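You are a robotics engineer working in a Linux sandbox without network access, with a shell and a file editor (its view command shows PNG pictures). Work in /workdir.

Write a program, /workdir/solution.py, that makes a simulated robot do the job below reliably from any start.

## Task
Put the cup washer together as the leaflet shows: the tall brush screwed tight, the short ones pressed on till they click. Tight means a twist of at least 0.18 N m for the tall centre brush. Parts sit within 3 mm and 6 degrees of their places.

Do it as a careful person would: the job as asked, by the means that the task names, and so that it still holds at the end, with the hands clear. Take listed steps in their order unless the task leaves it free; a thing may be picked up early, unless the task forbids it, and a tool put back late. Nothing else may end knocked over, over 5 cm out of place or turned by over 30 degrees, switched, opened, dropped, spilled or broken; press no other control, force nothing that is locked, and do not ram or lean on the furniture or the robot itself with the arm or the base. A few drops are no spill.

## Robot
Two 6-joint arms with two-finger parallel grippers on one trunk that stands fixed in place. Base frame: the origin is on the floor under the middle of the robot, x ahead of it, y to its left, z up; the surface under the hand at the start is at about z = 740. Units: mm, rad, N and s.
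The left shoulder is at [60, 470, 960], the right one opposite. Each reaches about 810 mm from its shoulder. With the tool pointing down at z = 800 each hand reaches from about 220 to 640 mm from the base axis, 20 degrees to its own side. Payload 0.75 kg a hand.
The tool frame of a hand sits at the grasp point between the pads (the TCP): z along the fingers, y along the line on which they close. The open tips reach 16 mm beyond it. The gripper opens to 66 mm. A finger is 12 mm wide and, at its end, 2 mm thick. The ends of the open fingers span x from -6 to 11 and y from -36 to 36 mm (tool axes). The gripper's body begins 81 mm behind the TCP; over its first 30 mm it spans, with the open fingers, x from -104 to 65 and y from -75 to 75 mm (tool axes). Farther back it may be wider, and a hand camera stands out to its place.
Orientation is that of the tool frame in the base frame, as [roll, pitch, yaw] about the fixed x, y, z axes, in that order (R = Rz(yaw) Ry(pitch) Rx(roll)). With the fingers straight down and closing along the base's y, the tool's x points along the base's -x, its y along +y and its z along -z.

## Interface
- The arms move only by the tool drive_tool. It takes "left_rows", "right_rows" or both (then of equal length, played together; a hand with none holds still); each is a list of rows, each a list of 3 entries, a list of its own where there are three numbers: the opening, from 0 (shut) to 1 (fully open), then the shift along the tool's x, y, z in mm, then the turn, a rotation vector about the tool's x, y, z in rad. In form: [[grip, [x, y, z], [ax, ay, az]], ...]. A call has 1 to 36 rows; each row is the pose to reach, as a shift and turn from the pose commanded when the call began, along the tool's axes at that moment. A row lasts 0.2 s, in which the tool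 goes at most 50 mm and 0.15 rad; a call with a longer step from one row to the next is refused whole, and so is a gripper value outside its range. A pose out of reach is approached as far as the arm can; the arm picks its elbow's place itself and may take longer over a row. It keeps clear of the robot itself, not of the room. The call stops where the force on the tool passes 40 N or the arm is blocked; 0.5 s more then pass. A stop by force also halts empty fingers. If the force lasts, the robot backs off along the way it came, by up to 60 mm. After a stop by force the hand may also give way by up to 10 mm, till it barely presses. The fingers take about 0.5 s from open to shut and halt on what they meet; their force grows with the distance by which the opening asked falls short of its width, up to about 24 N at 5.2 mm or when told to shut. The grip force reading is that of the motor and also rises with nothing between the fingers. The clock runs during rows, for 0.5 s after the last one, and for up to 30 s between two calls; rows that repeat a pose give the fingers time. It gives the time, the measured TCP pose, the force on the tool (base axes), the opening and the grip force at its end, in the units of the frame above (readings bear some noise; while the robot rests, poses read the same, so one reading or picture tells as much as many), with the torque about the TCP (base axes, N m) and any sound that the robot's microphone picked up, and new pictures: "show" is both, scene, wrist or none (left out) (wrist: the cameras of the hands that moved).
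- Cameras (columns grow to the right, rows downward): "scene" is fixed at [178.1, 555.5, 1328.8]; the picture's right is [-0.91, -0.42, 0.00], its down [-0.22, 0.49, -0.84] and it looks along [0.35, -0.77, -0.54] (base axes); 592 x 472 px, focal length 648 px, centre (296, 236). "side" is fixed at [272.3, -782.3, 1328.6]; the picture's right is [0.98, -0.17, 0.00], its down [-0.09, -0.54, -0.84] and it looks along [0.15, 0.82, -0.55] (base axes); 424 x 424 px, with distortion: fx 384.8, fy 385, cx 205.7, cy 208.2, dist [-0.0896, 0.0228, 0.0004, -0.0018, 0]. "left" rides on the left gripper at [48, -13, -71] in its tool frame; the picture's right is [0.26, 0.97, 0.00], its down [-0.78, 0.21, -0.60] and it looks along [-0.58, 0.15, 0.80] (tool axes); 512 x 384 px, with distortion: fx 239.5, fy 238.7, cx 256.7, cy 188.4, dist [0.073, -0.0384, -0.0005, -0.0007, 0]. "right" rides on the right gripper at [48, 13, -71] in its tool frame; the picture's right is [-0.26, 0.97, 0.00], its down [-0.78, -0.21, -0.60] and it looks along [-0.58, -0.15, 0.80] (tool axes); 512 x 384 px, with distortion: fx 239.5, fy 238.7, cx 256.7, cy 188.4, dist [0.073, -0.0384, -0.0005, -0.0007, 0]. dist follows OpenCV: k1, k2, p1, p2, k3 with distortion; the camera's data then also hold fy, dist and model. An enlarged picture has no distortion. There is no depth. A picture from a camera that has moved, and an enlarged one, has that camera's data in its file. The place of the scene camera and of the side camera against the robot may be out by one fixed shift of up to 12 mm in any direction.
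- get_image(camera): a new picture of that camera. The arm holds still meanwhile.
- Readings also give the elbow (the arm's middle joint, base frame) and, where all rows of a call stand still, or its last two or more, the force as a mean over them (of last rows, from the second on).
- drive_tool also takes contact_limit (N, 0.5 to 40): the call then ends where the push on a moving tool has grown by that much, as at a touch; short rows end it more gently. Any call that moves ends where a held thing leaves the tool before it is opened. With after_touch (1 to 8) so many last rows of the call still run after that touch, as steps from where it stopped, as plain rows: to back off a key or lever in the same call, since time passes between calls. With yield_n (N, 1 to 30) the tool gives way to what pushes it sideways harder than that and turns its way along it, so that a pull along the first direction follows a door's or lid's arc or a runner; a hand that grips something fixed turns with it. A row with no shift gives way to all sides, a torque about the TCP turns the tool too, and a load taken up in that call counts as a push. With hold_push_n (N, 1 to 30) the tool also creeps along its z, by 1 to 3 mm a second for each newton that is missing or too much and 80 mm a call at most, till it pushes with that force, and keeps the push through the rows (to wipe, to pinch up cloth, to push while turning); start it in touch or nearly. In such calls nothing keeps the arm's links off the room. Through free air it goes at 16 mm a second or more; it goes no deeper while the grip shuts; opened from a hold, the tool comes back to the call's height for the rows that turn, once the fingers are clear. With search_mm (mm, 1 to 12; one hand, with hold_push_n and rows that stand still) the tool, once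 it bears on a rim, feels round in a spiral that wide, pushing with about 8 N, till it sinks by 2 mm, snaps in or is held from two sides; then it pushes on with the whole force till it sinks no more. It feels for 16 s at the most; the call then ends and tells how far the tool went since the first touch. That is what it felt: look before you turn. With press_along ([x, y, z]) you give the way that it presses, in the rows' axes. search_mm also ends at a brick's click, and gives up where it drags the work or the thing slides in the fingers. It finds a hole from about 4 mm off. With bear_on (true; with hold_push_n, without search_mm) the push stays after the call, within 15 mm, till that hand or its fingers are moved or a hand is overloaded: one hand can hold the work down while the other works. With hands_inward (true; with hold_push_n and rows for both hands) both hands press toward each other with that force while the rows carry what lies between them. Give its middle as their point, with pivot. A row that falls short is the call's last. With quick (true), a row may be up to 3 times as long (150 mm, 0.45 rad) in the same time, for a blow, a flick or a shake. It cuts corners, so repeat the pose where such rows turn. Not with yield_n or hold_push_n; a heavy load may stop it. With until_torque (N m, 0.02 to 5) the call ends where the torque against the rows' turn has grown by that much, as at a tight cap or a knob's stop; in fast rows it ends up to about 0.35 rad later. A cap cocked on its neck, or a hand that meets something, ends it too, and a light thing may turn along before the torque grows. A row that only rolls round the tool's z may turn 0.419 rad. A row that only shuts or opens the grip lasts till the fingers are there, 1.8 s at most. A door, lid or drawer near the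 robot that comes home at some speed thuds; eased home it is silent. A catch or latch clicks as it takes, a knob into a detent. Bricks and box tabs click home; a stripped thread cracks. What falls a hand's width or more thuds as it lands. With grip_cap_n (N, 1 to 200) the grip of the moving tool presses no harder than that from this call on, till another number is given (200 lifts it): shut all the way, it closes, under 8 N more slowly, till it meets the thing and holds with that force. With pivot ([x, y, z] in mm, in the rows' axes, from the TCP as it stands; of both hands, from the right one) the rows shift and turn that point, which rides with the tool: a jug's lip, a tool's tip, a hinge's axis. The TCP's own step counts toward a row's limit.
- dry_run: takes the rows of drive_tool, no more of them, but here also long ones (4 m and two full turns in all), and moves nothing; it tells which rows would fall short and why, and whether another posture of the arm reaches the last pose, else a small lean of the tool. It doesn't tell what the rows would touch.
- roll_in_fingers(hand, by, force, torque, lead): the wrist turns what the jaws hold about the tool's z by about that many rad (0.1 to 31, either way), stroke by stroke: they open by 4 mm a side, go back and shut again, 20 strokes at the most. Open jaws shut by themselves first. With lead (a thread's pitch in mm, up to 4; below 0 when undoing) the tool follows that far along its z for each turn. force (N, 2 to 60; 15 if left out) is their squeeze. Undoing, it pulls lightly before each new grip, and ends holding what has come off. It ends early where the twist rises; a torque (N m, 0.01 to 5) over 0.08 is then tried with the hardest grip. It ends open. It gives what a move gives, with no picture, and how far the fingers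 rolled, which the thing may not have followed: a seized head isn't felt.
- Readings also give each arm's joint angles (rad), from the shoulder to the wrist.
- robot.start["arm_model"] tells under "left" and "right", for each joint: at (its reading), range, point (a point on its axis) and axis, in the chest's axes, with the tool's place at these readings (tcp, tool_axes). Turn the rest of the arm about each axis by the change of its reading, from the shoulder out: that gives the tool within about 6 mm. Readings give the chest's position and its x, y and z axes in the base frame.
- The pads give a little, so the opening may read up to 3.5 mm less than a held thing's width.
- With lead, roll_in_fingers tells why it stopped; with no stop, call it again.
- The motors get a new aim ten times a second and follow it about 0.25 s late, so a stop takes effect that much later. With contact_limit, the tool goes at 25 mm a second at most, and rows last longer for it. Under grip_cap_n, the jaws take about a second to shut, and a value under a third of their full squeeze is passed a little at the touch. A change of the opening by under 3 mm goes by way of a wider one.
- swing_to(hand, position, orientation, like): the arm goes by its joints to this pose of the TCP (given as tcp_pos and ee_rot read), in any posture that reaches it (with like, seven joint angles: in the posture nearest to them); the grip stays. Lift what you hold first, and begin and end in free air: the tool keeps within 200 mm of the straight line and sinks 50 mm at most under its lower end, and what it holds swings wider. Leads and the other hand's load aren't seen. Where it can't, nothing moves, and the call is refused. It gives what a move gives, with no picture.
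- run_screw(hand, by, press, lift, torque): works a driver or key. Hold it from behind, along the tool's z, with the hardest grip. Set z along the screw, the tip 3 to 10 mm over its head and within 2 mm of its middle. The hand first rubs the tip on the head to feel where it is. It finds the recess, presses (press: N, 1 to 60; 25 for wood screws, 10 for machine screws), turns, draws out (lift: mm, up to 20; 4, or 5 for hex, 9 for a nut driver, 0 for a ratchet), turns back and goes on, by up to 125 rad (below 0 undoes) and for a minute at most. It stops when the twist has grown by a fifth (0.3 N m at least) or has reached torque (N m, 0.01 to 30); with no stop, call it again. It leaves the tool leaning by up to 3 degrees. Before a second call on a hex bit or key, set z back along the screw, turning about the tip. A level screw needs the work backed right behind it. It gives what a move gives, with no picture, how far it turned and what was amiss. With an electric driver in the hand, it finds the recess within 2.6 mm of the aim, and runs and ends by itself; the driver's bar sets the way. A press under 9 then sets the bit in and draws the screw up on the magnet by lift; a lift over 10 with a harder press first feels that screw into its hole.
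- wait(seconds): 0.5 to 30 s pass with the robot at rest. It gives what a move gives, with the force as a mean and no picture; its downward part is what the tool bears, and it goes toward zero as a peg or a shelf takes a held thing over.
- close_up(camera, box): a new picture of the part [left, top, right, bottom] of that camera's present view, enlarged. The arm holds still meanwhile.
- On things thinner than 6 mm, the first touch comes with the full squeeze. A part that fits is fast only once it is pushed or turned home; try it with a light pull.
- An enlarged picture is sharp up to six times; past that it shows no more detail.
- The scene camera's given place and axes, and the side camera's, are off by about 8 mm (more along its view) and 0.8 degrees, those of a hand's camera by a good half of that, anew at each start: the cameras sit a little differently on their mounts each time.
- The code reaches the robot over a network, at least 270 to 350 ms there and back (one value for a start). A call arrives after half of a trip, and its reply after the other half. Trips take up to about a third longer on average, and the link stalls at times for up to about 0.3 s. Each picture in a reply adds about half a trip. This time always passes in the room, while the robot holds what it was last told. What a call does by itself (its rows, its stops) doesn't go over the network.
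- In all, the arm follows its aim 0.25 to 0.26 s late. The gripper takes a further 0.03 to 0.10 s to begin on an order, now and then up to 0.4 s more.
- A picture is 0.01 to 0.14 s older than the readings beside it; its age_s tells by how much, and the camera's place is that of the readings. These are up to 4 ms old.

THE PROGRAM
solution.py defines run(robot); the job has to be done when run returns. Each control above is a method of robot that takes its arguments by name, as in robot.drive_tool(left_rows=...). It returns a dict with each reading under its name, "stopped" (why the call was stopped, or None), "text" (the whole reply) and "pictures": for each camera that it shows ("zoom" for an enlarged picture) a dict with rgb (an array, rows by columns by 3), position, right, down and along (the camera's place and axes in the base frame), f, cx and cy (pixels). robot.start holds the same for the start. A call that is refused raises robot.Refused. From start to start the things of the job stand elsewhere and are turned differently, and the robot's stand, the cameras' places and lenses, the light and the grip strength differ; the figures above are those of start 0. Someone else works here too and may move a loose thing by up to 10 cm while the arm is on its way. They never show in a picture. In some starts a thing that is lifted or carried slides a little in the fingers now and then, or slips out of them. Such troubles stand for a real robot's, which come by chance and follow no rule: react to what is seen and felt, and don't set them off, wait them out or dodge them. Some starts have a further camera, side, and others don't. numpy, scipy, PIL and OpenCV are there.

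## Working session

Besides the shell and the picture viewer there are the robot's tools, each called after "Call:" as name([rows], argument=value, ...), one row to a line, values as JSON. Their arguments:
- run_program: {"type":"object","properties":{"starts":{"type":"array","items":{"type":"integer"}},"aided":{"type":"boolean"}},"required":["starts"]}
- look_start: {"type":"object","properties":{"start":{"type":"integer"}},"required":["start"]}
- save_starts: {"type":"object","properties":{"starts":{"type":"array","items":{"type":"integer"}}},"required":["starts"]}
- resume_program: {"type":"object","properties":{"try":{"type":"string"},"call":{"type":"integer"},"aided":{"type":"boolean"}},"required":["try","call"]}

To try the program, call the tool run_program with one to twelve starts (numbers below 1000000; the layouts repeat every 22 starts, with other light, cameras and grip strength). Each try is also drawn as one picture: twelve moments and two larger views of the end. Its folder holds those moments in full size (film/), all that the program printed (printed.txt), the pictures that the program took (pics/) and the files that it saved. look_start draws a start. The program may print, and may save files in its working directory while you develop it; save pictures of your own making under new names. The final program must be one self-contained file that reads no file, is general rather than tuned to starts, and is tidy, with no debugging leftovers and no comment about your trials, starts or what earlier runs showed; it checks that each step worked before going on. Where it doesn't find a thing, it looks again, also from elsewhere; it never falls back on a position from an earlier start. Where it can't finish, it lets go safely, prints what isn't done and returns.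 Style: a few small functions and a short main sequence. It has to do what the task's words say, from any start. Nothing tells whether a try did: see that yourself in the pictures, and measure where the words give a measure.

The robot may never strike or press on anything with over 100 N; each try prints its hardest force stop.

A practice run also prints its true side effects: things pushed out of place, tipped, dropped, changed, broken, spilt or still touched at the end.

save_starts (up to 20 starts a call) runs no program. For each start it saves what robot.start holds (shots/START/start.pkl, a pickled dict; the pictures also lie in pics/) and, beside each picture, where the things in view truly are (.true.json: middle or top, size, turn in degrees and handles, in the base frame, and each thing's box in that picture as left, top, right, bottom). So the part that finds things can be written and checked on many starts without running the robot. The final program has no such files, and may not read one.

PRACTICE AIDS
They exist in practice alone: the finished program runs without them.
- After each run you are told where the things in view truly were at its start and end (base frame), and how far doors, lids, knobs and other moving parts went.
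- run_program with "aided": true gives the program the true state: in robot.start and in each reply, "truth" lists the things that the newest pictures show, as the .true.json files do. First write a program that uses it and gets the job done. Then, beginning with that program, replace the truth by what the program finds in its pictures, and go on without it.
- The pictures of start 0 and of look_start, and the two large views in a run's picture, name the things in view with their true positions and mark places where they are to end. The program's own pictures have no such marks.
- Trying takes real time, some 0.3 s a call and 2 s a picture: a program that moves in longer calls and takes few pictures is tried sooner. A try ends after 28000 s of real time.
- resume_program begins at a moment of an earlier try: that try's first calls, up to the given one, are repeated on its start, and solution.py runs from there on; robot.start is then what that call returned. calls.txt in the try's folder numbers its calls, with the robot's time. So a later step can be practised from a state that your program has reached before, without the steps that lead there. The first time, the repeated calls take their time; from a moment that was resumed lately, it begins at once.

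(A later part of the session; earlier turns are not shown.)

```bash
cd /workdir && cat dev/p4_job.py
```

```text
# ------------------------------------------------------------------ the job

# How far above its seat each part first meets its pins or tips.
LEAD_IN = {"pan": 21, "tall": 13, "short": 17, "ring": 20}
SEARCH = [spin(angle) for angle in (0, 0, .025, -.025)] + [pose(2.5 * rot(2.4 * k * Z) @ X) for k in range(7)]


def set_aside(cell, part, keep_off=()):
    """Stand a part on the bare table; a brush that lies awkwardly is first laid out in the open."""
    for _ in range(4):
        plans = (cell.plan([part], cell.resting_places(part, swerves, keep_off), grips)
                 for grips, swerves in ((GRIPS, ()), (BRISTLE_GRIPS, (-.5, .5)), (BRISTLE_GRIPS, (-2.5, 2.5)))
                 if part.kind in grips)
        plan = next(filter(None, plans), None)
        if not plan:
            break
        if part.lying:
            cell.use(plan.arm)
            cell.refit(cell.inspect(part), [part], (4, 3, 1.5))
        cell.pick(plan)
        cell.set_down(plan.goal)
        views = cell.inspect(part)
        if part.lying:
            part.put(sift(views, part.kind, part.T), ANYHOW)
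        cell.refit(views, [part], NARROW if part.lying else WIDE)
        if not part.lying:
            return
    raise Trouble(f"I find no way to move the {NAMES[part.kind]}")


def choose_track(cell):
    """A straight way for the foot to where the hands can work on it from above, and the parts on that way."""
    room = cell.room()
    tracks = np.linspace(cell.washer.T[:3, 3], GRID[room > 85], 16)
    brushes = np.mean([part.middle for part in cell.loose if part.kind == "short"], 0)
    near, far = (norm((tracks[-1] - arm.shoulder)[:, :2], axis=1)
                 for arm in sorted(cell.arms, key=lambda arm: norm(arm.shoulder - brushes)))
    cost = (near - 525).clip(0) + (far - 630).clip(0) + 3 * (np.minimum(near, far) - 545).clip(0)
    cost += norm(tracks[-1] - tracks[0], axis=1) / 10 + 20 * (96 - lookup(room, tracks)).clip(0).mean(0)
    cost += 5 * (96 - lookup(room, tracks[-1])).clip(0)
    blocked = {part: part.gap(tracks).min(0) < np.clip(part.gap(tracks[0]) - 1, 82, 82 if part.kind == "pan" else 97)
               for part in cell.loose}
    best = (cost + sum((60 if part.kind == "pan" else 20) * blocked[part] for part in blocked)).argmin()
    return tracks[:, best], [part for part in blocked if blocked[part][best]]


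def drag(arm, shift):
    """Slide what the hand holds over the table, pulling as hard as it takes."""
    start, force = arm.hand(), 5 * shift / norm(shift)
    for share in [*np.linspace(0, 1, int(norm(shift) / 8) + 2), 1]:
        T = pose(share * shift) @ start
        arm.go(T, 4, arm.strain(force))
        lag = (T - arm.hand())[:3, 3] * [1, 1, 0]
        force += .22 * lag
        if norm(force) > 28 or arm.width() < 4:
            raise Trouble("the foot does not slide")
    arm.relax()


def bring_foot_near(cell):
    foot, (track, in_the_way) = cell.washer, choose_track(cell)
    if norm(track[-1] - track[0]) < 20:
        return
    for part in in_the_way:
        set_aside(cell, part, [Part("foot", pose(point)) for point in track])
    plan = cell.plan([foot], [pose(track[-1])])
    if not plan:
        raise Trouble("the foot is out of reach")
    cell.grasp(plan)
    drag(cell.arm, (track[-1] - foot.T[:3, 3]) * [1, 1, 0])
    foot.put(pose(np.r_[(cell.arm.hand() @ inv(plan.hold))[:2, 3], TABLE], foot.T[:3, :3]), FLAT)
    cell.release()
    views = cell.inspect(foot)
    fit(views, [foot], cell.loose, (10, 6))
    cell.washer = find_turn(views, foot, cell.loose)
    cell.refit(views, [cell.washer])


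def ready_parts(cell, kind):
    """The parts of a kind to take next; fallen brushes are stood up once they are needed or in the way."""
    def upright():
        return [part for part in cell.loose if part.kind == kind and not part.lying]

    for brush in [part for part in cell.loose if part.lying]:
        points = apply(brush.T, brush.rims())
        if any(part.gap(points).min() < 0 for part in [cell.washer, *upright()]) or brush.kind == kind and not upright():
            set_aside(cell, brush)
    return [part for part in upright() if cell.washer.gap(part.middle) < 0] or upright()


def line_up(cell, seat):
    """See how the held part, which may have slid down, and the foot lie; gives the hand's pose with the part seated."""
    arm, part, washer = cell.arm, cell.held.part, cell.washer
    views, spread = [View(arm)], IN_HAND[part.kind in BRISTLE_GRIPS]
    guesses = [Part(part.kind, raised(arm.hand() @ inv(cell.held.hold), -drop), spread) for drop in (0, 3, 6, 9)]
    for guess in guesses:
        fit(views, [guess], [washer], NARROW)
    part.put(max(guesses, key=lambda guess: support(views, guess) + .15 * (guess is guesses[0])).guess, spread)
    washer.put(washer.T, SETTLED)
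    cell.refit(views, [part], least=.12)
    cell.refit(views, [washer])
    cell.held = cell.held._replace(hold=inv(part.T) @ arm.hand())
    return washer.T @ seat @ cell.held.hold


def clicked(arm):
    """Whether a snap was heard, and no pop after it."""
    return arm.heard.rfind("snap") > arm.heard.rfind("pop")


def slip_on(cell, seat):
    """Lower the held part onto its pins, trying round about if it lands on top of them."""
    arm, kind = cell.arm, cell.held.part.kind
    lead_in, arm.heard = LEAD_IN[kind], ""
    cell.travel(raised(cell.washer.T @ seat @ cell.held.hold, 42))
    arm.feel(line_up(cell, seat), Z, [lead_in + 10] * 2)
    for offset in SEARCH:
        T = line_up(cell, seat @ offset)
        if arm.feel(T, Z, [lead_in + 9, lead_in + 6, *range(lead_in + 4, 2, -5), 0]) < .65 * lead_in:
            for newtons in (8, 14, 20) if kind == "short" else (3,):
                arm.press(newtons)
                if kind != "short" or clicked(arm):
                    return
        arm.go(raised(T, lead_in + 12), 4)
        cell.check_hold()
    raise Trouble(f"the {NAMES[kind]} does not go on")


def put_on(cell, kind):
    """Bring a part of this kind onto its pins, the most awkward seat first; gives the part and the seat."""
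    parts = ready_parts(cell, kind)
    plans = filter(None, (cell.plan(parts, [seat]) for seat in free_seats(cell.washer, kind)))
    plan = max(plans, key=lambda plan: plan.effort, default=None)
    if not plan:
        raise Trouble(f"I find no way to bring the {NAMES[kind]} to its place")
    seat = inv(cell.washer.T) @ plan.goal
    cell.pick(plan)
    slip_on(cell, seat)
    cell.release()
    plan.part.put(raised(cell.washer.T @ seat, 4 * (kind == "tall")), SETTLED)
    return plan.part, seat


def confirm(cell, part, seat):
    """See that a part sits in its place, and count it as one with the foot from then on."""
    washer = cell.washer
    part.put(washer.T @ seat, (5, 5, 8, .02, .02, .02))
    cell.refit(cell.inspect(part), [part, washer])
    error = twist(inv(washer.T @ seat) @ part.T)
    if norm(part.middle - Part(part.kind, washer.T @ seat).middle) > 2.8 or norm(error[3:5]) > .06:
        raise Trouble(f"the {NAMES[part.kind]} does not sit in its place")
    if part.kind == "short" and not clicked(cell.arm):
        raise Trouble("the short brush has come loose again")
    x, y, z = seat[:3, 3]
    washer.tubes = np.vstack([washer.tubes, part.tubes + [x, y, 0, 0, z, z, 0]])
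    cell.loose.remove(part)
    cell.stock.remove(part.kind)


def stroke(arm, twists):
    """Turn what the hand holds clockwise, bearing down lightly, till the wrist ends or the twist has risen."""
    q = arm.easy() + arm.strain(-4 * Z)
    while q[5] < 2:
        path = [q + [0, 0, 0, 0, 0, angle] for angle in (.14, .28, .42, .42)]
        arm.send(path)
        q = path[-1]
        twists.append(arm.reply[arm.name + "_wrist_torque"][2])
        if sum(twists[-3:]) / 3 > .2 + np.clip(np.median(twists), 0, .07):
            return True


def screw_tight(cell, brush):
    grip, twists = GRIPS["tall"], []
    cell.use(min(cell.arms, key=lambda arm: norm(arm.shoulder - brush.middle)))
    arm, point = cell.arm, apply(brush.T, (grip.height + 15) * Z)
    hold = inv(brush.T) @ pose(point, lean(arm.heading(point), 0, -2.1))
    cell.close_in(brush, hold, grip.opening)
    for count in range(10):
        arm.jaws(0, grip_cap_n=24 if count < 7 else 200)
        if abs(arm.width() - grip.width) > 4:
            break
        tight = stroke(arm, twists)
        arm.relax()
        if tight:
            return cell.release()
        arm.jaws(grip.opening)
        arm.settle(raised(brush.T @ hold, -min(3, .8 * count)))
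    raise Trouble("the tall brush does not get tight")


def mount(cell, kind):
    """One step of the leaflet: a part put in its place, made fast and checked."""
    if kind == "pan":
        bring_foot_near(cell)
    if kind != "tall":
        return confirm(cell, *put_on(cell, kind))
    brush = next(part for part in cell.loose if part.kind == kind)
    if norm((brush.middle - cell.washer.middle)[:2]) > 4:
        put_on(cell, kind)
    screw_tight(cell, brush)
    confirm(cell, brush, pose(SEAT_HEIGHT[kind] * Z))


def persist(cell, kind):
    """Mount a part; after a mishap, put down what is held, look everything over anew and try again."""
    for attempt in range(9):
        try:
            if attempt or not cell.washer:
                cell.let_go()
                cell.survey(8 * attempt * rot(2.4 * attempt * Z) @ X)
            return mount(cell, kind)
        except cell.mishaps as mishap:
            print("Mishap:", mishap)
    raise Trouble("too many mishaps in one step")


def withdraw(cell):
    for _ in range(4):
        with suppress(*cell.mishaps):
            cell.let_go()
            return cell.use(None)


def run(robot):
    cell = Cell(robot)
    try:
        for kind in ORDER:
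            persist(cell, kind)
        print("The cup washer is put together.")
    except Trouble as trouble:
        print(f"Stopped: {trouble}. Not mounted:", ", ".join(NAMES[kind] for kind in cell.stock))
    withdraw(cell)
```

```bash
cd /workdir && cat dev/p3_cell.py
```

```text
# ---------------------------------------------------------- handling things

# Where the fingers take a part: from its axis, their tips' height on it, its width there, their opening.
Grip = namedtuple("Grip", "radius height width opening tilts")
TILTS = 0, .15, .3, .45, .6, .8, 1
GRIPS = {"foot": Grip(0, 20, 7.2, 30, (.6, .8)), "pan": Grip(78, 6, 2.2, 24, TILTS), "ring": Grip(53.8, 2, 5, 26, TILTS),
         "tall": Grip(0, 127, 26.2, 48, TILTS), "short": Grip(0, 100, 11.6, 32, TILTS)}
ACROSS = .8, 1, 1.25, 1.57, 1.9, 2.15, 2.35
BRISTLE_GRIPS = {"tall": Grip(0, 62, 52, 66, ACROSS), "short": Grip(0, 48, 38, 58, ACROSS)}

# Points on the table that each arm looks at (y toward its own side), and the tool's swerve, tilt and roll.
SURVEY = [(320, 250, -.4, .35, 0), (450, 250, -1.1, .45, 0), (650, 250, -1, .4, 0), (690, 150, 0, .2, .8),
          (560, 140, -1.2, .3, 0), (420, 100, -1.2, .45, 0), (290, 130, -.7, .25, 0), (330, 20, .9, .3, 0),
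          (370, -40, 0, .1, -1.2), (370, -140, 0, .3, -2.2), (350, -100, -.7, .5, -1), (500, -140, 0, .5, 0),
          (400, -10, 0, .6, .3), (560, -80, 0, .3, 1), (520, 60, 0, .1, 2), (370, -10, 0, .15, 1.5)]
CLOSE_LOOKS = [(-.9, .35, 0), (0, .3, 0), (.9, .35, 0)]

PADS = np.array([3, 0, 7])  # the middle of the fingers' ends, in the tool frame
Plan = namedtuple("Plan", "effort arm part grip hold origin goal")


def holds(grip):
    """The hand's poses on a part, in the part's frame."""
    tilts = {side * tilt for tilt in grip.tilts for side in ((1, -1) if grip.radius else (1,))}
    for tilt, roll in product(sorted(tilts), (0, np.pi)):
        contact = grip.radius, 0, grip.height + 9 * abs(np.cos(tilt)) + 6 * abs(np.sin(tilt))
        yield spin(np.pi / 4) @ pose(contact, lean(np.pi / 2, tilt, roll)) @ pose(-PADS)


class Cell:
    """The two arms, of which one is at work at a time, and what is known of the table."""

    def __init__(self, robot):
        self.arms = [Arm(robot, name) for name in ("left", "right")]
        self.arm, self.held, self.calibrated, self.mishaps = None, None, False, (Trouble, robot.Refused)
        self.washer, self.loose, self.relief = None, [], np.zeros(GRID.shape[:2])
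        self.stock, self.parked = list(ORDER), {arm: [] for arm in self.arms}

    def others(self, *parts):
        return [other for other in [self.washer, *self.loose] if other and other not in parts]

    def use(self, arm):
        if self.arm is None:
            for each in self.arms:
                each.swing(each.rest_pose())
        elif self.arm is not arm:
            self.travel(self.arm.rest_pose())
        self.arm = arm

    def survey(self, shift):
        """Look the whole table over with both hands and find every part."""
        views = []
        for arm in self.arms:
            self.use(arm)
            self.travel(arm.rest_pose())
            arm.swing(arm.rest_pose())
            arm.jaws(66)
            for x, y, *angles in SURVEY:
                views += self.look(np.array([x, arm.side * (y + 40) - 40, TABLE]) + shift, angles, 300)
            for point, angles in product(self.parked[arm], CLOSE_LOOKS):
                views += self.look(point + shift, angles, 220)
        if not self.calibrated:
            calibrate(self.arms, views)
        self.find_parts(views)
        self.calibrated = True

    def look(self, point, angles, distance, radius=None):
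        T = self.arm.viewpoint(point, *angles, distance)
        if T is None:
            return []
        self.travel(T)
        return [View(self.arm, point if radius else None, radius)]

    def find_parts(self, views):
        volume, relief = np.stack([overhead(views, height)[0] for height in LAYERS], 1), carve(views)
        last = [self.washer.T] if self.washer else []
        found = find_flat(views, "foot", self.washer.tubes if last else SHAPES["foot"], [], last)
        for kind in filter(self.stock.count, SHAPES):
            known = free_seats(found[0], kind) if last and found and kind == self.stock[0] else []
            known += [part.T for part in self.loose if part.kind == kind]
            if kind in BRISTLE_GRIPS:
                found += find_brushes(views, kind, self.stock.count(kind), [*spot_brushes(volume, relief, kind), *known], found)
            else:
                found += find_flat(views, kind, SHAPES[kind], found, known)
        if len(found) <= len(self.stock):
            raise Trouble("of the parts I find only: " + ", ".join(part.kind for part in found))
        for part in found:
            under = part.gap(GRID) < 14
            relief[under] = relief[under].clip(0, 0 if part.lying else 8 * (part.T[2, 3] > TABLE + 4))
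        self.washer, *self.loose = found
        self.relief = relief.clip(0, ndimage.grey_opening(relief, 6).clip(24))

    def refit(self, views, parts, reaches=(6, 4, 2, 1.2), least=.22):
        fit(views, parts, self.others(*parts), reaches)
        for part in parts:
            if support(views, part) < least:
                raise Trouble(f"the {NAMES[part.kind]} is not where it should be")

    def inspect(self, part):
        """Close pictures of a part from several sides."""
        self.travel(self.arm.aloft(self.arm.hand(), TABLE + 215))
        self.arm.jaws(66)
        return [view for angles in CLOSE_LOOKS for view in self.look(part.middle, angles, 200, 115)]

    def clearance(self, points, part):
        return min((other.distance(points).min() for other in self.others(part)), default=np.inf)

    def effort(self, arm, T, part, opening):
        """How awkward a pose of the hand on a part is; infinite if out of reach or obstructed."""
        poses = T, raised(T, 40), T @ pose(-45 * Z)
        if T[2, 2] > -.45 or not all(map(arm.reaches, poses)):
            return np.inf
        points, q = np.vstack([apply(M, hand_points(opening)) for M in poses]), arm.solve(T)
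        gap, buried = self.clearance(points, part), points[:, 2] < TABLE + lookup(self.relief, points)
        if gap < 3 or points[:, 2].min() < min(TABLE, part.T[2, 3]) + .5:
            return np.inf
        return np.arccos(min(1, -T[2, 2])) + .3 * abs(q[3]) + .05 * abs(q[5]) + .1 / q[2] + 2 / gap + .1 * buried.sum()**.5

    def easiest(self, arm, part, hold, poses, opening):
        """The least effort over poses of a part (the earlier preferred) and turns that leave it alike, with both."""
        turns = [spin(a) for a in np.linspace(0, 2 * np.pi, 4 if GRIPS[part.kind].radius else 16, endpoint=False)]
        choices = ((self.effort(arm, T @ turn @ hold, part, opening) + .3 * rank / len(poses), T, turn)
                   for (rank, T), turn in product(enumerate(poses), turns))
        return min(choices, key=lambda choice: choice[0], default=(np.inf, None, None))

    def plan(self, parts, goals, grips=GRIPS):
        """The easiest way to bring one of these like parts to one of the goals, if there is any."""
        grip, best = grips[parts[0].kind], None
        for arm, hold in product(self.arms, holds(grip)):
            picks = {part: self.easiest(arm, part, hold, [part.T], grip.opening) for part in parts}
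            part = min(picks, key=lambda part: picks[part][0])
            (first, _, turn), limit = picks[part], best.effort if best else np.inf
            if first < limit:
                second, goal, last_turn = self.easiest(arm, part, hold, goals, grip.width + 12)
                if first + second < limit:
                    best = Plan(first + second, arm, part, grip, turn @ hold, part.T, goal @ last_turn @ turn.T)
        return best

    def room(self):
        """For each cell, how far it is to the table's edge or to anything that is no part."""
        return ndimage.distance_transform_edt(self.relief == 0) * CELL

    def free_spots(self, part, radius, keep_off):
        """Well separated places on the bare table with this much room, the handiest first."""
        gaps = [other.gap(GRID) for other in [*self.others(part), *keep_off]]
        spare = np.min([self.room(), *gaps], 0) - radius
        reach = sum(norm(GRID - arm.shoulder, axis=2) for arm in self.arms)
        score = np.where(spare > 8, 6 * spare.clip(0, 25) - reach, -np.inf)
        for _ in range(16):
            if score.max() > -np.inf:
                spot = GRID[np.unravel_index(score.argmax(), score.shape)]
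                score[norm(GRID - spot, axis=2) < 60] = -np.inf
                yield spot

    def resting_places(self, part, swerves, keep_off=()):
        """Poses for a part on the bare table: upright, or lying with its top these angles off the way to an arm."""
        half = part.tubes[:, 5].max() / 2
        if swerves:
            choices = product(self.free_spots(part, half, keep_off), self.arms, swerves)
            return [pose(spot + part.radius * Z, lean(arm.heading(spot) + swerve, -np.pi / 2)) @ pose(-half * Z)
                    for spot, arm, swerve in choices]
        return [pose(spot) @ spin(angle) for spot in self.free_spots(part, max(part.radius, 35), keep_off)
                for angle in ((0,) if part.kind in BRISTLE_GRIPS else (0, .8))]

    def travel(self, T):
        """Go to a pose over all that is in the way; a load is carried no higher than it must be."""
        arm, here, heights = self.arm, self.arm.hand(), [TABLE + 215]
        if self.held:
            heights = np.arange(max(here[2, 3], T[2, 3]), TABLE + 360, 15)
        for height in heights:
            up, over = arm.aloft(here, height), arm.aloft(T, height)
            if not self.held or all(map(self.passes, arm.way(up, over, 20))):
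                break
        for M in (up, over, T):
            if M is T or min(norm(M - T), norm(M - arm.hand())) > 8:
                arm.go(M, 20 if self.held else 33)
                self.check_hold()

    def passes(self, T):
        part = self.held.part
        points = apply(T, np.vstack([hand_points(self.held.grip.width), apply(inv(self.held.hold), part.rims())]))
        return min(self.clearance(points, part), (points[:, 2] - TABLE - lookup(self.relief, points)).min()) > 15

    def loaded(self):
        return self.held and self.arm.width() > .45 * self.held.grip.width

    def check_hold(self):
        if self.held and not self.loaded():
            raise Trouble(f"the {NAMES[self.held.part.kind]} is not in the fingers")

    def close_in(self, part, hold, opening):
        """Bring the open fingers round a part, looking at it afresh on the way."""
        arm = self.arm
        self.travel(arm.aloft(part.T @ hold @ pose(-45 * Z), TABLE + 215))
        arm.jaws(opening)
        for distance in (45, 25):
            arm.go(part.T @ hold @ pose(-distance * Z), 20)
            part.put(part.T, SETTLED)
            self.refit([View(arm, part.middle, 85)], [part])
        T = part.T @ hold
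        arm.feel(T, -T[:3, 2], [14, 4] + [0] * 12, give=3)
        if arm.miss(T) > 4:
            raise Trouble(f"the fingers do not get round the {NAMES[part.kind]}")

    def clear_collar(self, plan):
        """Pinch a short brush lightly, and move up along it as long as the fingers meet its collar."""
        for rise in (2.5, 5):
            self.arm.jaws(0, grip_cap_n=6)
            if self.arm.width() < plan.grip.width + 5:
                break
            self.arm.jaws(plan.grip.opening)
            self.arm.settle(plan.part.T @ pose(rise * Z) @ plan.hold)

    def grasp(self, plan):
        self.use(plan.arm)
        self.close_in(plan.part, plan.hold, plan.grip.opening)
        if plan.grip is GRIPS["short"]:
            self.clear_collar(plan)
        slip = twist(inv(plan.part.T @ plan.hold) @ self.arm.hand()) * [1, 0, 1, 0, 1, 0]
        self.arm.jaws(0, grip_cap_n=200)
        if abs(self.arm.width() - plan.grip.width) > 2.5 + plan.grip.width / 10:
            raise Trouble(f"the fingers have no proper hold of the {NAMES[plan.part.kind]}")
        self.held = plan._replace(hold=plan.hold @ nudge(slip))
        self.check_hold()

    def pick(self, plan):
        self.grasp(plan)
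        self.arm.go(raised(self.arm.hand(), 40), 5)
        self.check_hold()

    def release(self):
        arm, self.held = self.arm, None
        arm.jaws(min(66, max(arm.width(), 0) + 12))
        arm.go(arm.hand() @ pose(-45 * Z), 6)

    def set_down(self, goal):
        part, T = self.held.part, goal @ self.held.hold
        self.travel(raised(T, 30))
        short = self.arm.feel(T, Z, (20, 10, *range(9, -16, -3)), give=4)
        if short > 14:
            self.relief[Part(part.kind, goal).gap(GRID) < 0] += short
            raise Trouble(f"there is something under the {NAMES[part.kind]}")
        self.arm.relax()
        self.release()
        part.put(goal, ANYHOW if goal[2, 2] < .8 else FLAT)
        self.parked[self.arm].append(part.middle)

    def let_go(self):
        """Put down what the hand holds, and get it clear."""
        self.held = self.held if self.loaded() else None
        if self.held and self.held.part is not self.washer:
            _, arm, part, grip, hold, origin, _ = self.held
            places = self.resting_places(part, (-2.5, -.5, 1.5) if grip.tilts is ACROSS else ())
            effort, place, turn = self.easiest(arm, part, hold, places, grip.width + 12)
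            self.set_down(place @ turn if effort < np.inf else origin)
        elif self.arm and self.arm.hand()[2, 3] < TABLE + 190:
            self.arm.relax()
            self.release()
```

```bash
cd /workdir && cat dev/p2_see.py
```

```text
# ------------------------------------------------------------------- parts

NOTHING, BLUE, METAL, DARK, DARK_BRISTLE, PALE_BRISTLE, HOLE = range(7)
NAMES = {"foot": "foot", "pan": "splash pan", "tall": "tall brush", "short": "short brush", "ring": "tie ring"}
PINS = np.array([[54, 0], [0, 54], [-54, 0], [0, -54]])
ORDER = "pan", "tall", "short", "short", "short", "short", "ring"
SEAT_HEIGHT = {"pan": 16, "tall": 20, "short": 20, "ring": 116}

# Each part is a set of upright tubes: x, y, inner radius, outer radius, bottom, top, material.
SHAPES = {kind: np.array(tubes, float) for kind, tubes in {
    "foot": [(0, 0, 0, 85, 13.5, 14, METAL), (0, 0, 0, 83, 13.6, 16, METAL), (0, 0, 0, 3.8, 16, 32.5, METAL)]
    + [(*p, 0, 5, 16, 35, METAL) for p in PINS] + [(*p, 0, 3, 30, 37, METAL) for p in PINS],
    "pan": [(0, 0, 76, 80, 0, 18, BLUE), (0, 0, 0, 76, 0, 4, BLUE)] + [(*p, 0, 6, 0, 4, HOLE) for p in [*PINS, (0, 0)]],
    "ring": [(0, 0, 50.8, 56.8, 0, 12, BLUE)]
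    + [(*p, 7.5, 11.5, 0, 12, BLUE) for p in PINS] + [(*p, 0, 7.5, 0, 12, HOLE) for p in PINS],
    "tall": [(0, 0, 0, 12, 0, 20, BLUE), (0, 0, 0, 26, 18, 120, PALE_BRISTLE),
             (0, 0, 0, 13.7, 125, 145.5, BLUE), (0, 0, 0, 12.2, 140, 147, BLUE)],
    "short": [(0, 0, 0, 11, 0, 24, DARK), (0, 0, 0, 18.5, 24, 88, DARK_BRISTLE), (0, 0, 0, 10, 92, 96, DARK),
              (0, 0, 0, 6.5, 96, 113.3, DARK), (0, 0, 0, 3.8, 110, 116, DARK)],
}.items()}

# How far a part may be from where it is first taken to be: along and about its x, y and z.
FLAT = 20, 20, .3, .003, .003, .2
UPRIGHT = 20, 20, 6, .005, .005, .01
ANYHOW = 20, 20, 20, .2, .2, .2
SETTLED = 3, 3, .5, .003, .003, .01
IN_HAND = (2, 2, 2, .02, .02, .02), (1, 1, 1, .003, .003, .003)


class Part(Unknown):
    """A part; its unknowns are how it is shifted and turned from where it was taken to be."""

    def __init__(self, kind, T, spread=FLAT, tubes=None):
        self.kind, self.tubes = kind, SHAPES[kind] if tubes is None else tubes
        self.put(T, spread)

    def put(self, T, spread):
        super().__init__(spread)
        self.guess = T

    @property
    def T(self):
        return self.guess @ nudge(self.x)

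    @property
    def middle(self):
        return apply(self.T, self.tubes[:, 5].max() / 2 * Z)

    @property
    def lying(self):
        return self.T[2, 2] < .8

    @property
    def radius(self):
        return (norm(self.tubes[:, :2], axis=1) + self.tubes[:, 3]).max()

    def rims(self):
        """Points round the ends of its tubes, in its own frame."""
        return np.array([[x + r * np.cos(a), y + r * np.sin(a), z] for x, y, _, r, *ends, _ in self.tubes
                         for z in ends for a in np.arange(0, 6.2, min(1, 12 / r))])

    def distance(self, points):
        """How far each point is from the part, its hollows counted as solid."""
        p = apply(inv(self.T), points)[..., None, :]
        x, y, _, radius, low, high, _ = self.tubes.T
        return np.maximum(np.hypot(p[..., 0] - x, p[..., 1] - y) - radius, np.maximum(low - p[..., 2], p[..., 2] - high)).min(-1)

    def gap(self, points):
        """How far each point is from the part, as seen from above."""
        spine = apply(self.T, np.linspace(.15, .85, 4)[:, None] * self.tubes[:, 5].max() * Z)
        return norm(points[..., None, :2] - spine[:, :2], axis=-1).min(-1) - self.radius


def free_seats(washer, kind):
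    """The poses on the foot that are still open to a kind of part."""
    places = [pin for pin in PINS if washer.distance(apply(washer.T, np.r_[pin, 70])) > 0] if kind == "short" else [(0, 0)]
    return [washer.T @ pose([*place, SEAT_HEIGHT[kind]]) for place in places]


def finger_points(width, side):
    """Points on one finger, in the tool frame."""
    z = np.linspace(16, -81, 13)
    rear, front, depth = (np.interp(-z, [-16, 0, 45, 81], sizes)
                          for sizes in ([-2, -5, -13, -20], [9, 12, 20, 25], [2, 9, 33, 42]))
    return np.vstack([np.c_[x, side * (width / 2 + y), z] for x in (rear, 0 * z, front) for y in (0 * z, depth / 2, depth)])


@lru_cache
def hand_points(width):
    """Points on the fingers, the gripper's body with its camera, and the wrist."""
    body = product(np.linspace(-104, 70, 13), np.linspace(-75, 75, 11), (-78, -115))
    wrist = product((-45, 0, 45), (-45, 0, 45), (-150, -190, -230))
    return np.vstack([finger_points(width, -1), finger_points(width, 1), *body, *wrist])


def tube_span(origin, rays, radius):
    a = (rays[..., :2]**2).sum(-1) + 1e-12
    b = (origin * rays[..., :2]).sum(-1)
    square = b * b - a * ((origin**2).sum(-1) - radius**2)
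    root = np.sqrt(np.where(square > 0, square, np.nan))
    return (-b - root) / a, (-b + root) / a


def cast(origin, rays, parts):
    """Depth and material of the first part that each ray meets."""
    depth, material = np.full(len(rays), np.inf), np.zeros(len(rays), int)
    for part in parts:
        tubes, o, d = part.tubes, apply(inv(part.T), origin), (rays @ part.T[:3, :3])[:, None]
        ends = (tubes[:, 4:6].T[:, None] - o[2]) / (d[..., 2] + 1e-12)
        enter, leave = tube_span(o[:2] - tubes[:, :2], d, tubes[:, 3])
        enter, leave = np.maximum(enter, ends.min(0)), np.minimum(leave, ends.max(0))
        bore_in, bore_out = tube_span(o[:2] - tubes[:, :2], d, tubes[:, 2])
        hit = np.where((bore_in < enter) & (enter < bore_out), bore_out, enter)
        for k in np.flatnonzero(tubes[:, 6] == HOLE):
            hit = np.where((enter[:, [k]] - 1e-6 < hit) & (hit < leave[:, [k]]), leave[:, [k]], hit)
        hit = np.where((0 < hit) & (hit < leave - 1e-6), hit, np.inf)
        material = np.where(hit.min(1) < depth, tubes[hit.argmin(1), 6].astype(int), material)
        depth = np.minimum(depth, hit.min(1))
    return depth, material


def outline(part, view):
    """Points on a part's rims and flanks, in its own frame, and the edges' directions there."""
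    eye, rows = apply(inv(part.T), view.T[:3, 3]), []
    for x, y, inner, outer, low, high, material in part.tubes:
        step = np.clip(5 * norm(eye - [x, y, high]) / view.f, outer / 20, outer / 3)
        for r, z in product({inner, outer} - {0}, (low, high)):
            a = np.arange(0, 2 * np.pi, step / r)
            rows.append(np.c_[x + r * np.cos(a), y + r * np.sin(a), z + 0 * a, -np.sin(a), np.cos(a), 0 * a])
        away = np.hypot(eye[0] - x, eye[1] - y)
        for side in (-1, 1) if away > outer and material != HOLE else ():
            a = np.arctan2(eye[1] - y, eye[0] - x) + side * np.arccos(outer / away)
            rows += [[x + outer * np.cos(a), y + outer * np.sin(a), z, *Z] for z in np.arange(low, high - 2, 1.5 * step)]
    return np.hsplit(np.vstack(rows), 2)


# ---------------------------------------------------------------- pictures

# How far (mm) edges are sought in the successive rounds of a fit.
WIDE, NARROW = (12, 8, 5) * 3 + (3, 1.5), (3, 2, 1.4)


def sample(image, pixels):
    flat = pixels.astype(np.float32).reshape(len(pixels), -1, 2)
    return np.float32(cv2.remap(image, flat, None, cv2.INTER_LINEAR)).reshape(pixels.shape[:-1] + image.shape[2:])


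def shades(rgb):
    """How blue, how green (the table), how light a grey and how dark a colour is, each from 0 to 1."""
    r, g, b = np.moveaxis(np.log(rgb + np.float32(4)), -1, 0)
    light, tinge = (r + g + b) / 3, g - (r + b) / 2
    blue = np.clip((b - r - tinge - .15) / .25, 0, 1)
    green = np.clip((np.minimum(tinge, g - r) - .06) / .08, 0, 1) * (1 - blue)
    grey = 1 - blue - green
    return blue, green, grey * np.clip((light - 3.3) / .3, 0, 1), grey * np.clip((4.9 - light) / 1.4, 0, 1)


def balanced(rgb, casts):
    """The picture without its camera's colour cast, of which the green table gives one more sample."""
    logs = np.log(rgb[(rgb.min(2) > 55) & (rgb.max(2) < 230)][::7] + 4.0)
    hues = logs - logs.mean(1, keepdims=True)
    if (hues[:, 1] > .05).sum() > 1000:
        casts.append(np.median(hues[hues[:, 1] > .05], 0) - [-.055, .11, -.055])
    return np.uint8(np.clip(rgb / np.exp(np.median(casts or [0], 0)), 0, 255).round())


class View(Unknown):
    """A hand camera's picture, optionally enlarged about a ball in space."""

    def __init__(self, arm, centre=None, radius=0):
        super().__init__([.4] * 3 + [.0015] * 3)
        self.arm, self.q, self.edges = arm, arm.joints(), {}
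        self.place()
        self.sway = np.array([twist(self.back @ arm.eye(self.q, arm.x + d)) for d in np.diag(arm.spread / 10)]).T
        self.sway /= arm.spread / 10
        picture = arm.robot.close_up(camera=arm.name, box=self.box(centre, radius))["pictures"]["zoom"]
        self.f, self.centre = picture["f"], np.array([picture["cx"], picture["cy"]]) - .5
        self.rgb = balanced(cv2.GaussianBlur(np.float32(picture["rgb"]), (0, 0), .8), arm.casts)
        self.open = np.ones(self.rgb.shape[:2], np.uint8)
        for side in (-1, 1):
            corners = apply(inv(arm.mount @ nudge(arm.x[10:])), finger_points(arm.width(), side))
            cv2.fillConvexPoly(self.open, cv2.convexHull(np.int32(self.pixels(corners))), 0)
        self.open = cv2.erode(self.open, np.ones((9, 9)))

    def box(self, centre, radius):
        lens = self.arm.robot.start["pictures"][self.arm.name]
        size = np.array(lens["rgb"].shape[1::-1])
        if centre is None:
            return [0, 0, *size.tolist()]
        x, y, z = apply(self.back, centre)
        half = size / 2 * np.clip(2 * radius * lens["f"] / z / size[1], .25, 1)
        middle = np.clip(np.array([x, y]) / z * lens["f"] + size / 2, half, size - half)
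        return np.r_[middle - half, middle + half].round().tolist()

    def place(self):
        self.T = self.arm.eye(self.q, self.arm.x) @ nudge(self.x)
        self.back = inv(self.T)

    def pixels(self, points):
        return points[..., :2] / np.maximum(points[..., 2:], 3) * self.f + self.centre

    def rays(self, pixels):
        return np.c_[(pixels - self.centre) / self.f, np.ones(len(pixels))] @ self.T[:3, :3].T

    def shades_at(self, points):
        """The shades seen toward points in space, and whether each point is in sight."""
        pixels = self.pixels(apply(self.back, points))
        return shades(sample(self.rgb, pixels)), sample(self.open, pixels)


class Edges:
    """Points of a part that lie on lines in a picture, and how they move with the arm, the view and the part."""

    def __init__(self, view, part, points, pixels, normal, strength=None, share=None, sought=None):
        self.view, self.part, self.points, self.pixels, self.normal = view, part, points, pixels, normal
        self.strength, self.share, self.sought = strength, share, sought
        M = view.back @ part.T
        seen = apply(M, points)
        pull = np.c_[normal, -(normal * seen[:, :2]).sum(1) / seen[:, 2]] * view.f / seen[:, 2:]
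        by_view, local = -np.c_[pull, np.cross(seen, pull)], pull @ M[:3, :3]
        self.slopes = {view.arm: by_view @ view.sway, view: by_view, part: np.c_[local, np.cross(points, local)]}

    def misfit(self):
        seen = apply(self.view.back @ self.part.T, self.points)
        return ((self.view.pixels(seen) - self.pixels) * self.normal).sum(1)


def visible_edges(view, part, parts, creases):
    """Outline points in sight: their pixels, outward normals, and the materials before and behind."""
    points, along = outline(part, view)
    seen = apply(view.back @ part.T, points)
    pixels = view.pixels(seen)
    normal = (view.pixels(apply(view.back @ part.T, points + .01 * along)) - pixels)[:, ::-1] * [1, -1] + 1e-12
    normal /= norm(normal, axis=1)[:, None]
    hair = normal * .05 * view.f / seen[:, 2:]
    (near, fore), (far, back) = (cast(view.T[:3, 3], view.rays(pixels + s * hair), parts) for s in (-1, 1))
    flip = far < near
    normal[flip] *= -1
    fore, back = np.where(flip, [back, fore], [fore, back])
    sharp = np.where(fore == back, creases & (fore < DARK), (fore <= DARK) | (fore == DARK_BRISTLE) & (back < DARK))
    keep = (np.abs(np.minimum(near, far) - seen[:, 2]) < 4) & sharp & (sample(view.open, pixels) > 0)
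    return [a[keep] for a in (points, pixels, normal, fore, back)]


def likeness(rgb, fore, back):
    """How well the colours 3 px before and behind each step of a line suit an edge's materials."""
    blue, green, grey, dark = shades(rgb)
    inner, outer, neutral = np.s_[:, :-6], np.s_[:, 6:], 1 - blue - green
    change = np.log((rgb[inner] + 4) / (rgb[outer] + 4))
    fore, back = fore[:, None], back[:, None]
    return np.select(
        [(fore == BLUE) & (back == BLUE), fore == BLUE, fore == DARK_BRISTLE, back == BLUE,
         (fore == METAL) & (back == NOTHING), back == DARK_BRISTLE, fore == DARK],
        [blue[inner] * blue[outer], (blue[inner] - blue[outer]) * np.maximum(green + grey, back > BLUE)[outer],
         dark[inner] - dark[outer], blue[outer] - blue[inner], green[outer] - green[inner],
         neutral[inner] * np.minimum(2 * change.mean(2), 1),
         np.minimum(neutral, (210 - rgb[..., 1]) / 80)[inner] * np.minimum(2 * norm(change, axis=2), 1)],
        neutral[inner])


def match(view, part, parts, reach):
    """Seek the part's edges in a picture, up to reach (mm) from where they are expected."""
    points, pixels, normal, fore, back = visible_edges(view, part, parts, reach <= 3)
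    view.edges.pop(part, None)
    if len(points) < 8:
        return
    span = max(2, reach * view.f / norm(part.middle - view.T[:3, 3]))
    steps = np.arange(-int(span) - 4, int(span) + 5)
    line = pixels[:, None] + steps[:, None] * normal[:, None]
    rgb = sum(sample(view.rgb, line + normal[:, None, ::-1] * [s, -s]) for s in (-1.5, 0, 1.5)) / 3
    sight = sample(view.open, line)
    fits = likeness(rgb, fore, back) * sight[:, :-6] * sight[:, 6:]
    slope = norm(rgb[:, 2:] - rgb[:, :-2], axis=2)
    left, peak, right = slope[:, 1:-3], slope[:, 2:-2], slope[:, 3:-1]
    score = fits * (fits > .25) * (peak >= left) * (peak > right) * (peak > 4) * np.sqrt(peak)
    best = np.arange(len(line)), (score * np.exp(-.5 * (steps[3:-3] / span)**2)).argmax(1)
    shift = steps[3:-3] + .5 * (right - left) / np.maximum(2 * peak - left - right, 1e-6)
    share = (fore != back) * np.where(fore == DARK_BRISTLE, .5, 1)
    edges = points, pixels + shift[best][:, None] * normal, normal, score[best], share
    view.edges[part] = Edges(view, part, *(a[score[best] > 0] for a in edges), share.sum())


def adjust(tolerances, free):
    """One robust least-squares step on the free unknowns; tolerances gives each view's, in pixels."""
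    ends = np.cumsum([len(u.x) for u in free])
    slots = {u: np.arange(end - len(u.x), end) for u, end in zip(free, ends)}
    x, spread = np.concatenate([u.x for u in free]), np.concatenate([u.spread for u in free])
    prior = 1 / (spread**2 + x**2 / 9)
    H, g = np.diag(prior), prior * x
    for view, tolerance in tolerances.items():
        for edges in view.edges.values():
            error, used = edges.misfit(), [u for u in edges.slopes if u in slots]
            if used:
                J, at = np.hstack([edges.slopes[u] for u in used]), np.concatenate([slots[u] for u in used])
                weight = (30 if edges.strength is None else .25) / (tolerance + error**2 / tolerance)**2
                H[np.ix_(at, at)] += J.T @ (J * weight[:, None])
                g[at] += J.T @ (weight * error)
    step = np.linalg.solve(H, -g)
    for u in free:
        u.x += step[slots[u]]
    for view in tolerances:
        view.place()


def fit(views, parts, others=(), reaches=(8, 5, 3, 1.5), also=(), earlier=()):
    """Draw parts, and any further unknowns, onto their edges in the views."""
    for reach in reaches:
        for view, part in product(views, parts):
            match(view, part, [*parts, *others], reach)
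        for share in (1, .6, .35):
            tolerances = {view: max(.5, share * reach * view.f / 250) for view in views}
            adjust({**dict.fromkeys(earlier, .5), **tolerances}, [*parts, *also])


def support(views, part):
    """The share of a part's outline that the views bear out."""
    hits, asked = 2, 10
    for view in (view for view in views if part in view.edges):
        error = view.edges[part].misfit() * norm(part.middle - view.T[:3, 3]) / view.f
        hits, asked = hits + np.exp(-error**2 / 2) @ view.edges[part].share, asked + view.edges[part].sought
    return hits / asked


# ----------------------------------------------------------- finding things

CELL, LAYERS = 4, np.arange(0, 176, 8)
GRID = np.mgrid[160:840:CELL, -520:400:CELL, 0:1][..., 0].transpose(1, 2, 0) + TABLE * Z


def lookup(table_map, points):
    cells = np.rint((points - GRID[0, 0])[..., :2] / CELL).astype(int).clip(0, np.subtract(table_map.shape, 1))
    return table_map[cells[..., 0], cells[..., 1]]


def overhead(views, height):
    """Mean shades that the views see at a height over each cell of the table, and how many see it."""
    total, count = 0, 0
    for view in views:
        seen, sight = view.shades_at(GRID + height * Z)
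        total, count = total + seen * sight, count + np.float32(sight)
    return np.float32(total / np.maximum(count, 1)), count


def band_mean(image, known, inner, outer, unseen):
    """The image's mean over a ring about each cell; cells out of sight count as the unseen value."""
    r = CELL * np.hypot(*np.mgrid[-26:27, -26:27])
    kernel = np.float32((inner <= r) & (r <= outer))
    return cv2.filter2D(np.where(known, image, np.float32(unseen)), -1, kernel / kernel.sum())


def spot_flat(views, kind):
    """The likeliest place of the foot, the pan or the ring, and its score from 0 to 1."""
    (blue, green, _, _), count = overhead(views, {"foot": 15, "pan": 12, "ring": 8}[kind])
    known = count > 0
    if kind == "foot":
        score = (1 - band_mean(blue + green, known, 0, 80, .7))**4 * band_mean(blue + green, known, 90, 104, .2)
    elif kind == "pan":
        score = band_mean(blue, known, 0, 78, .3) - band_mean(1 - green, known, 86, 100, .5) / 2
    else:
        score = band_mean(blue, known, 50, 58, .2) - band_mean(1 - green, known, 0, 38, .5)
    return GRID[np.unravel_index(score.argmax(), score.shape)], score.max()


def carve(views):
    """For each cell, the height above which the bare table shows through in at least two views."""
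    space, votes = GRID + LAYERS[:, None, None, None] * Z, 0
    for view in views:
        bare = cv2.erode(np.uint8(cv2.blur(shades(view.rgb)[1], (3, 3)) > .6) * view.open, np.ones((7, 7)))
        votes = votes + np.array([sample(bare, layer) for layer in view.pixels(apply(view.back, space))])
    clear = ndimage.binary_opening(votes >= 2, np.ones((1, 3, 3)))
    return 8.0 * (~np.maximum.accumulate(clear)).sum(0)


def spot_brushes(volume, relief, kind):
    """Likely poses of a kind of brush: first standing, then lying."""
    blue, green, _, dark = volume
    body, blue = (ndimage.gaussian_filter(v, (0, 1.3, 1.3)) for v in (dark if kind == "short" else 1 - blue - green, blue))
    mark = body**3 if kind == "short" else blue
    mark = np.maximum(mark - ndimage.gaussian_filter(mark, (0, 7, 7)), 0)
    on_table = ndimage.distance_transform_edt(relief > 0) * CELL < 40
    length, radius = SHAPES[kind][:, [5, 3]].max(0)
    marked = (-.2, 0, .2) if kind == "short" else (-.43, .43, .43)
    lying = [pose((radius + 35 * np.cos(tilt)) * Z, rot(heading * Z) @ rot(tilt * Y))
             for heading in np.arange(24) * np.pi / 12 for tilt in (1.25, 1.57)]

    def along(volume, T, shares):
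        steps = np.rint(apply(T, np.outer(shares, length * Z)) / [-CELL, -CELL, 8]).astype(int)
        return np.prod([np.roll(volume[z], (x, y), (0, 1)) + .05 for x, y, z in steps], 0)

    for poses in ([pose((length / 2 + 4) * Z)], lying):
        scores = np.array([on_table * along(body, T, (-.2, .2)) * along(mark, T, marked) for T in poses])
        for _ in range(9 if kind == "short" else 3):
            k, *cell = np.unravel_index(scores.argmax(), scores.shape)
            T = pose(GRID[tuple(cell)]) @ poses[k] @ pose(-length / 2 * Z)
            yield T
            scores[:, Part(kind, T).gap(GRID) < 12] = 0


def contrast(views, kind, poses):
    """For each pose of a brush, how much more like it the pictures are just within its outline than just outside."""
    tubes, length = SHAPES[kind], SHAPES[kind][:, 5].max()
    pairs = [(z, z, side * r * (1 - d), side * r * (1 + d), material) for *_, r, low, high, material in tubes
             for z, side, d in product(np.linspace(low + 4, high - 3, 4), (-1, 1), (.25, .5)) if high - low > 10]
    pairs += [(z + inward * d, z - inward * d, t, t, tubes[0, 6])
              for (z, inward), d, t in product(((0, 1), (length, -1)), (3, 6), (-3, 3))]
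    z, t, material = np.hsplit(np.array(pairs), [2, 4])
    origin, axis, total, count = poses[:, None, None, :3, 3], poses[:, None, None, :3, 2], 0, 10
    for view in views:
        ray = origin + axis * length / 2 - view.T[:3, 3]
        across = np.cross(axis, ray) / norm(ray, axis=-1, keepdims=True)
        sine = norm(across, axis=-1, keepdims=True)
        (blue, green, _, dark), sight = view.shades_at(origin + axis * z[..., None] + across / sine * t[..., None])
        like = np.select([material == BLUE, material == DARK_BRISTLE, material == DARK],
                         [blue, dark, np.minimum(1 - blue - green, .5 + dark)], 1 - blue - green)
        weight = sight.min(-1) * sine[..., 0, 0]**3
        total, count = total + (like @ [1, -1] * weight).sum(1), count + weight.sum(1)
    return total / count


def sift(views, kind, T):
    """The pose near T at which a lying brush stands out best, by a narrowing random search."""
    half, chance = pose(SHAPES[kind][:, 5].max() / 2 * Z), np.random.default_rng(0)
    best = [T @ half] * 10
    for spread in np.outer(np.geomspace(9, .7, 12), [1, 1, 1, .03, .03, 0]):
        poses = np.array([*best, *(M @ nudge(chance.normal(0, spread)) for M in best for _ in range(20))])
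        scores = contrast(views, kind, poses @ inv(half)) * (poses[:, 2, 3] > TABLE + 17)
        best = poses[scores.argsort()[-10:]]
    x, y, z = best[-1][:3, 2]
    return pose(best[-1][:3, 3], lean(np.arctan2(y, x), np.arccos(-z))) @ inv(half)


def find_turn(views, part, others):
    """The part turned about its axis to where its holes or pins match the pictures best."""
    angles, scores = np.linspace(0, np.pi / 2, 18, endpoint=False), np.zeros(18)
    for view in [view for view in views if view.edges.pop(part, None)]:
        for k, angle in enumerate(angles):
            turned = Part(part.kind, part.T @ spin(angle), FLAT, part.tubes)
            match(view, turned, [turned, *others], 3)
            if turned in view.edges:
                edges = view.edges.pop(turned)
                scores[k] += edges.strength[norm(edges.points[:, None, :2] - PINS, axis=2).min(1) < 12].sum()
    phase = np.angle(np.maximum(scores - scores.mean(), 0) @ np.exp(4j * angles))
    return Part(part.kind, part.T @ spin(phase / 4), part.spread, part.tubes)


def calibrate(arms, views):
    """Learn the arms' errors from how the pan and the ring appear in many views."""
    marks = []
    for kind in ("pan", "ring"):
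        spots = {view: place for view in views for place, score in [spot_flat([view], kind)] if score > .55}
        if spots:
            marks.append(Part(kind, pose(np.median(list(spots.values()), 0)), [50, 50, .3, .003, .003, .2]))
        for view, place in spots.items():
            pixel = view.pixels(apply(view.back, place + 10 * Z))
            view.edges[marks[-1]] = Edges(view, marks[-1], np.array([10 * Z] * 2), np.array([pixel] * 2), np.eye(2))
    for tolerance in (40, 30, 20, 12, 8, 6, 6):
        adjust(dict.fromkeys(views, tolerance), marks + arms)
    fit(views, marks, reaches=(12, 8, 5), also=arms + views)
    marks = [find_turn(views, mark, ()) for mark in marks]
    fit(views, marks, also=arms + views)
    marks += find_flat(views, "foot", SHAPES["foot"], marks)
    fit(views, marks, reaches=(4, 3, 1.5), also=arms + views)


def find_flat(views, kind, tubes, others, guesses=()):
    """The foot with all that is on it, the pan or the ring, as a list of one part or none."""
    place, _ = spot_flat(views, "pan" if kind == "foot" and BLUE in tubes[:, 6] else kind)
    found = {}
    for spread, guess in product((FLAT, ANYHOW), (pose(place), *guesses)):
        if spread is ANYHOW and max(found.values()) > .33:
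            break
        part = Part(kind, guess, spread, tubes)
        fit(views, [part], others, (14, 10, 6))
        T = find_turn(views, part, others).T
        for quarter in range(4 if DARK in tubes[:, 6] else 1):
            part = Part(kind, T @ spin(quarter * np.pi / 2), spread, tubes)
            fit(views, [part], others)
            found[part] = support(views, part) - .03 * (spread is ANYHOW)
    return [max(found, key=found.get)] if max(found.values()) > .22 else []


def find_brushes(views, kind, count, guesses, others):
    """The brushes whose outlines the views bear out best."""
    found, end_for_end = {}, pose(SHAPES[kind][:, 5].max() * Z, rot(np.pi * X))
    for T in guesses:
        sure = [part for part in found if found[part] > .32]
        if len(sure) == count:
            break
        for M in [T] if T[2, 2] > .8 else [T, T @ end_for_end]:
            part = Part(kind, M, UPRIGHT) if T[2, 2] > .8 else Part(kind, sift(views, kind, M), ANYHOW)
            fit(views, [part], [*others, *sure], NARROW if part.lying else WIDE)
            score, rivals = support(views, part), [other for other in found if other.distance(part.middle) < 12]
            if score > max([.22, *map(found.get, rivals)]) and all(other.distance(part.middle) > 2 for other in others):
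                found = {other: found[other] for other in found if other not in rivals} | {part: score}
    return sorted(found, key=found.get, reverse=True)[:count]
```

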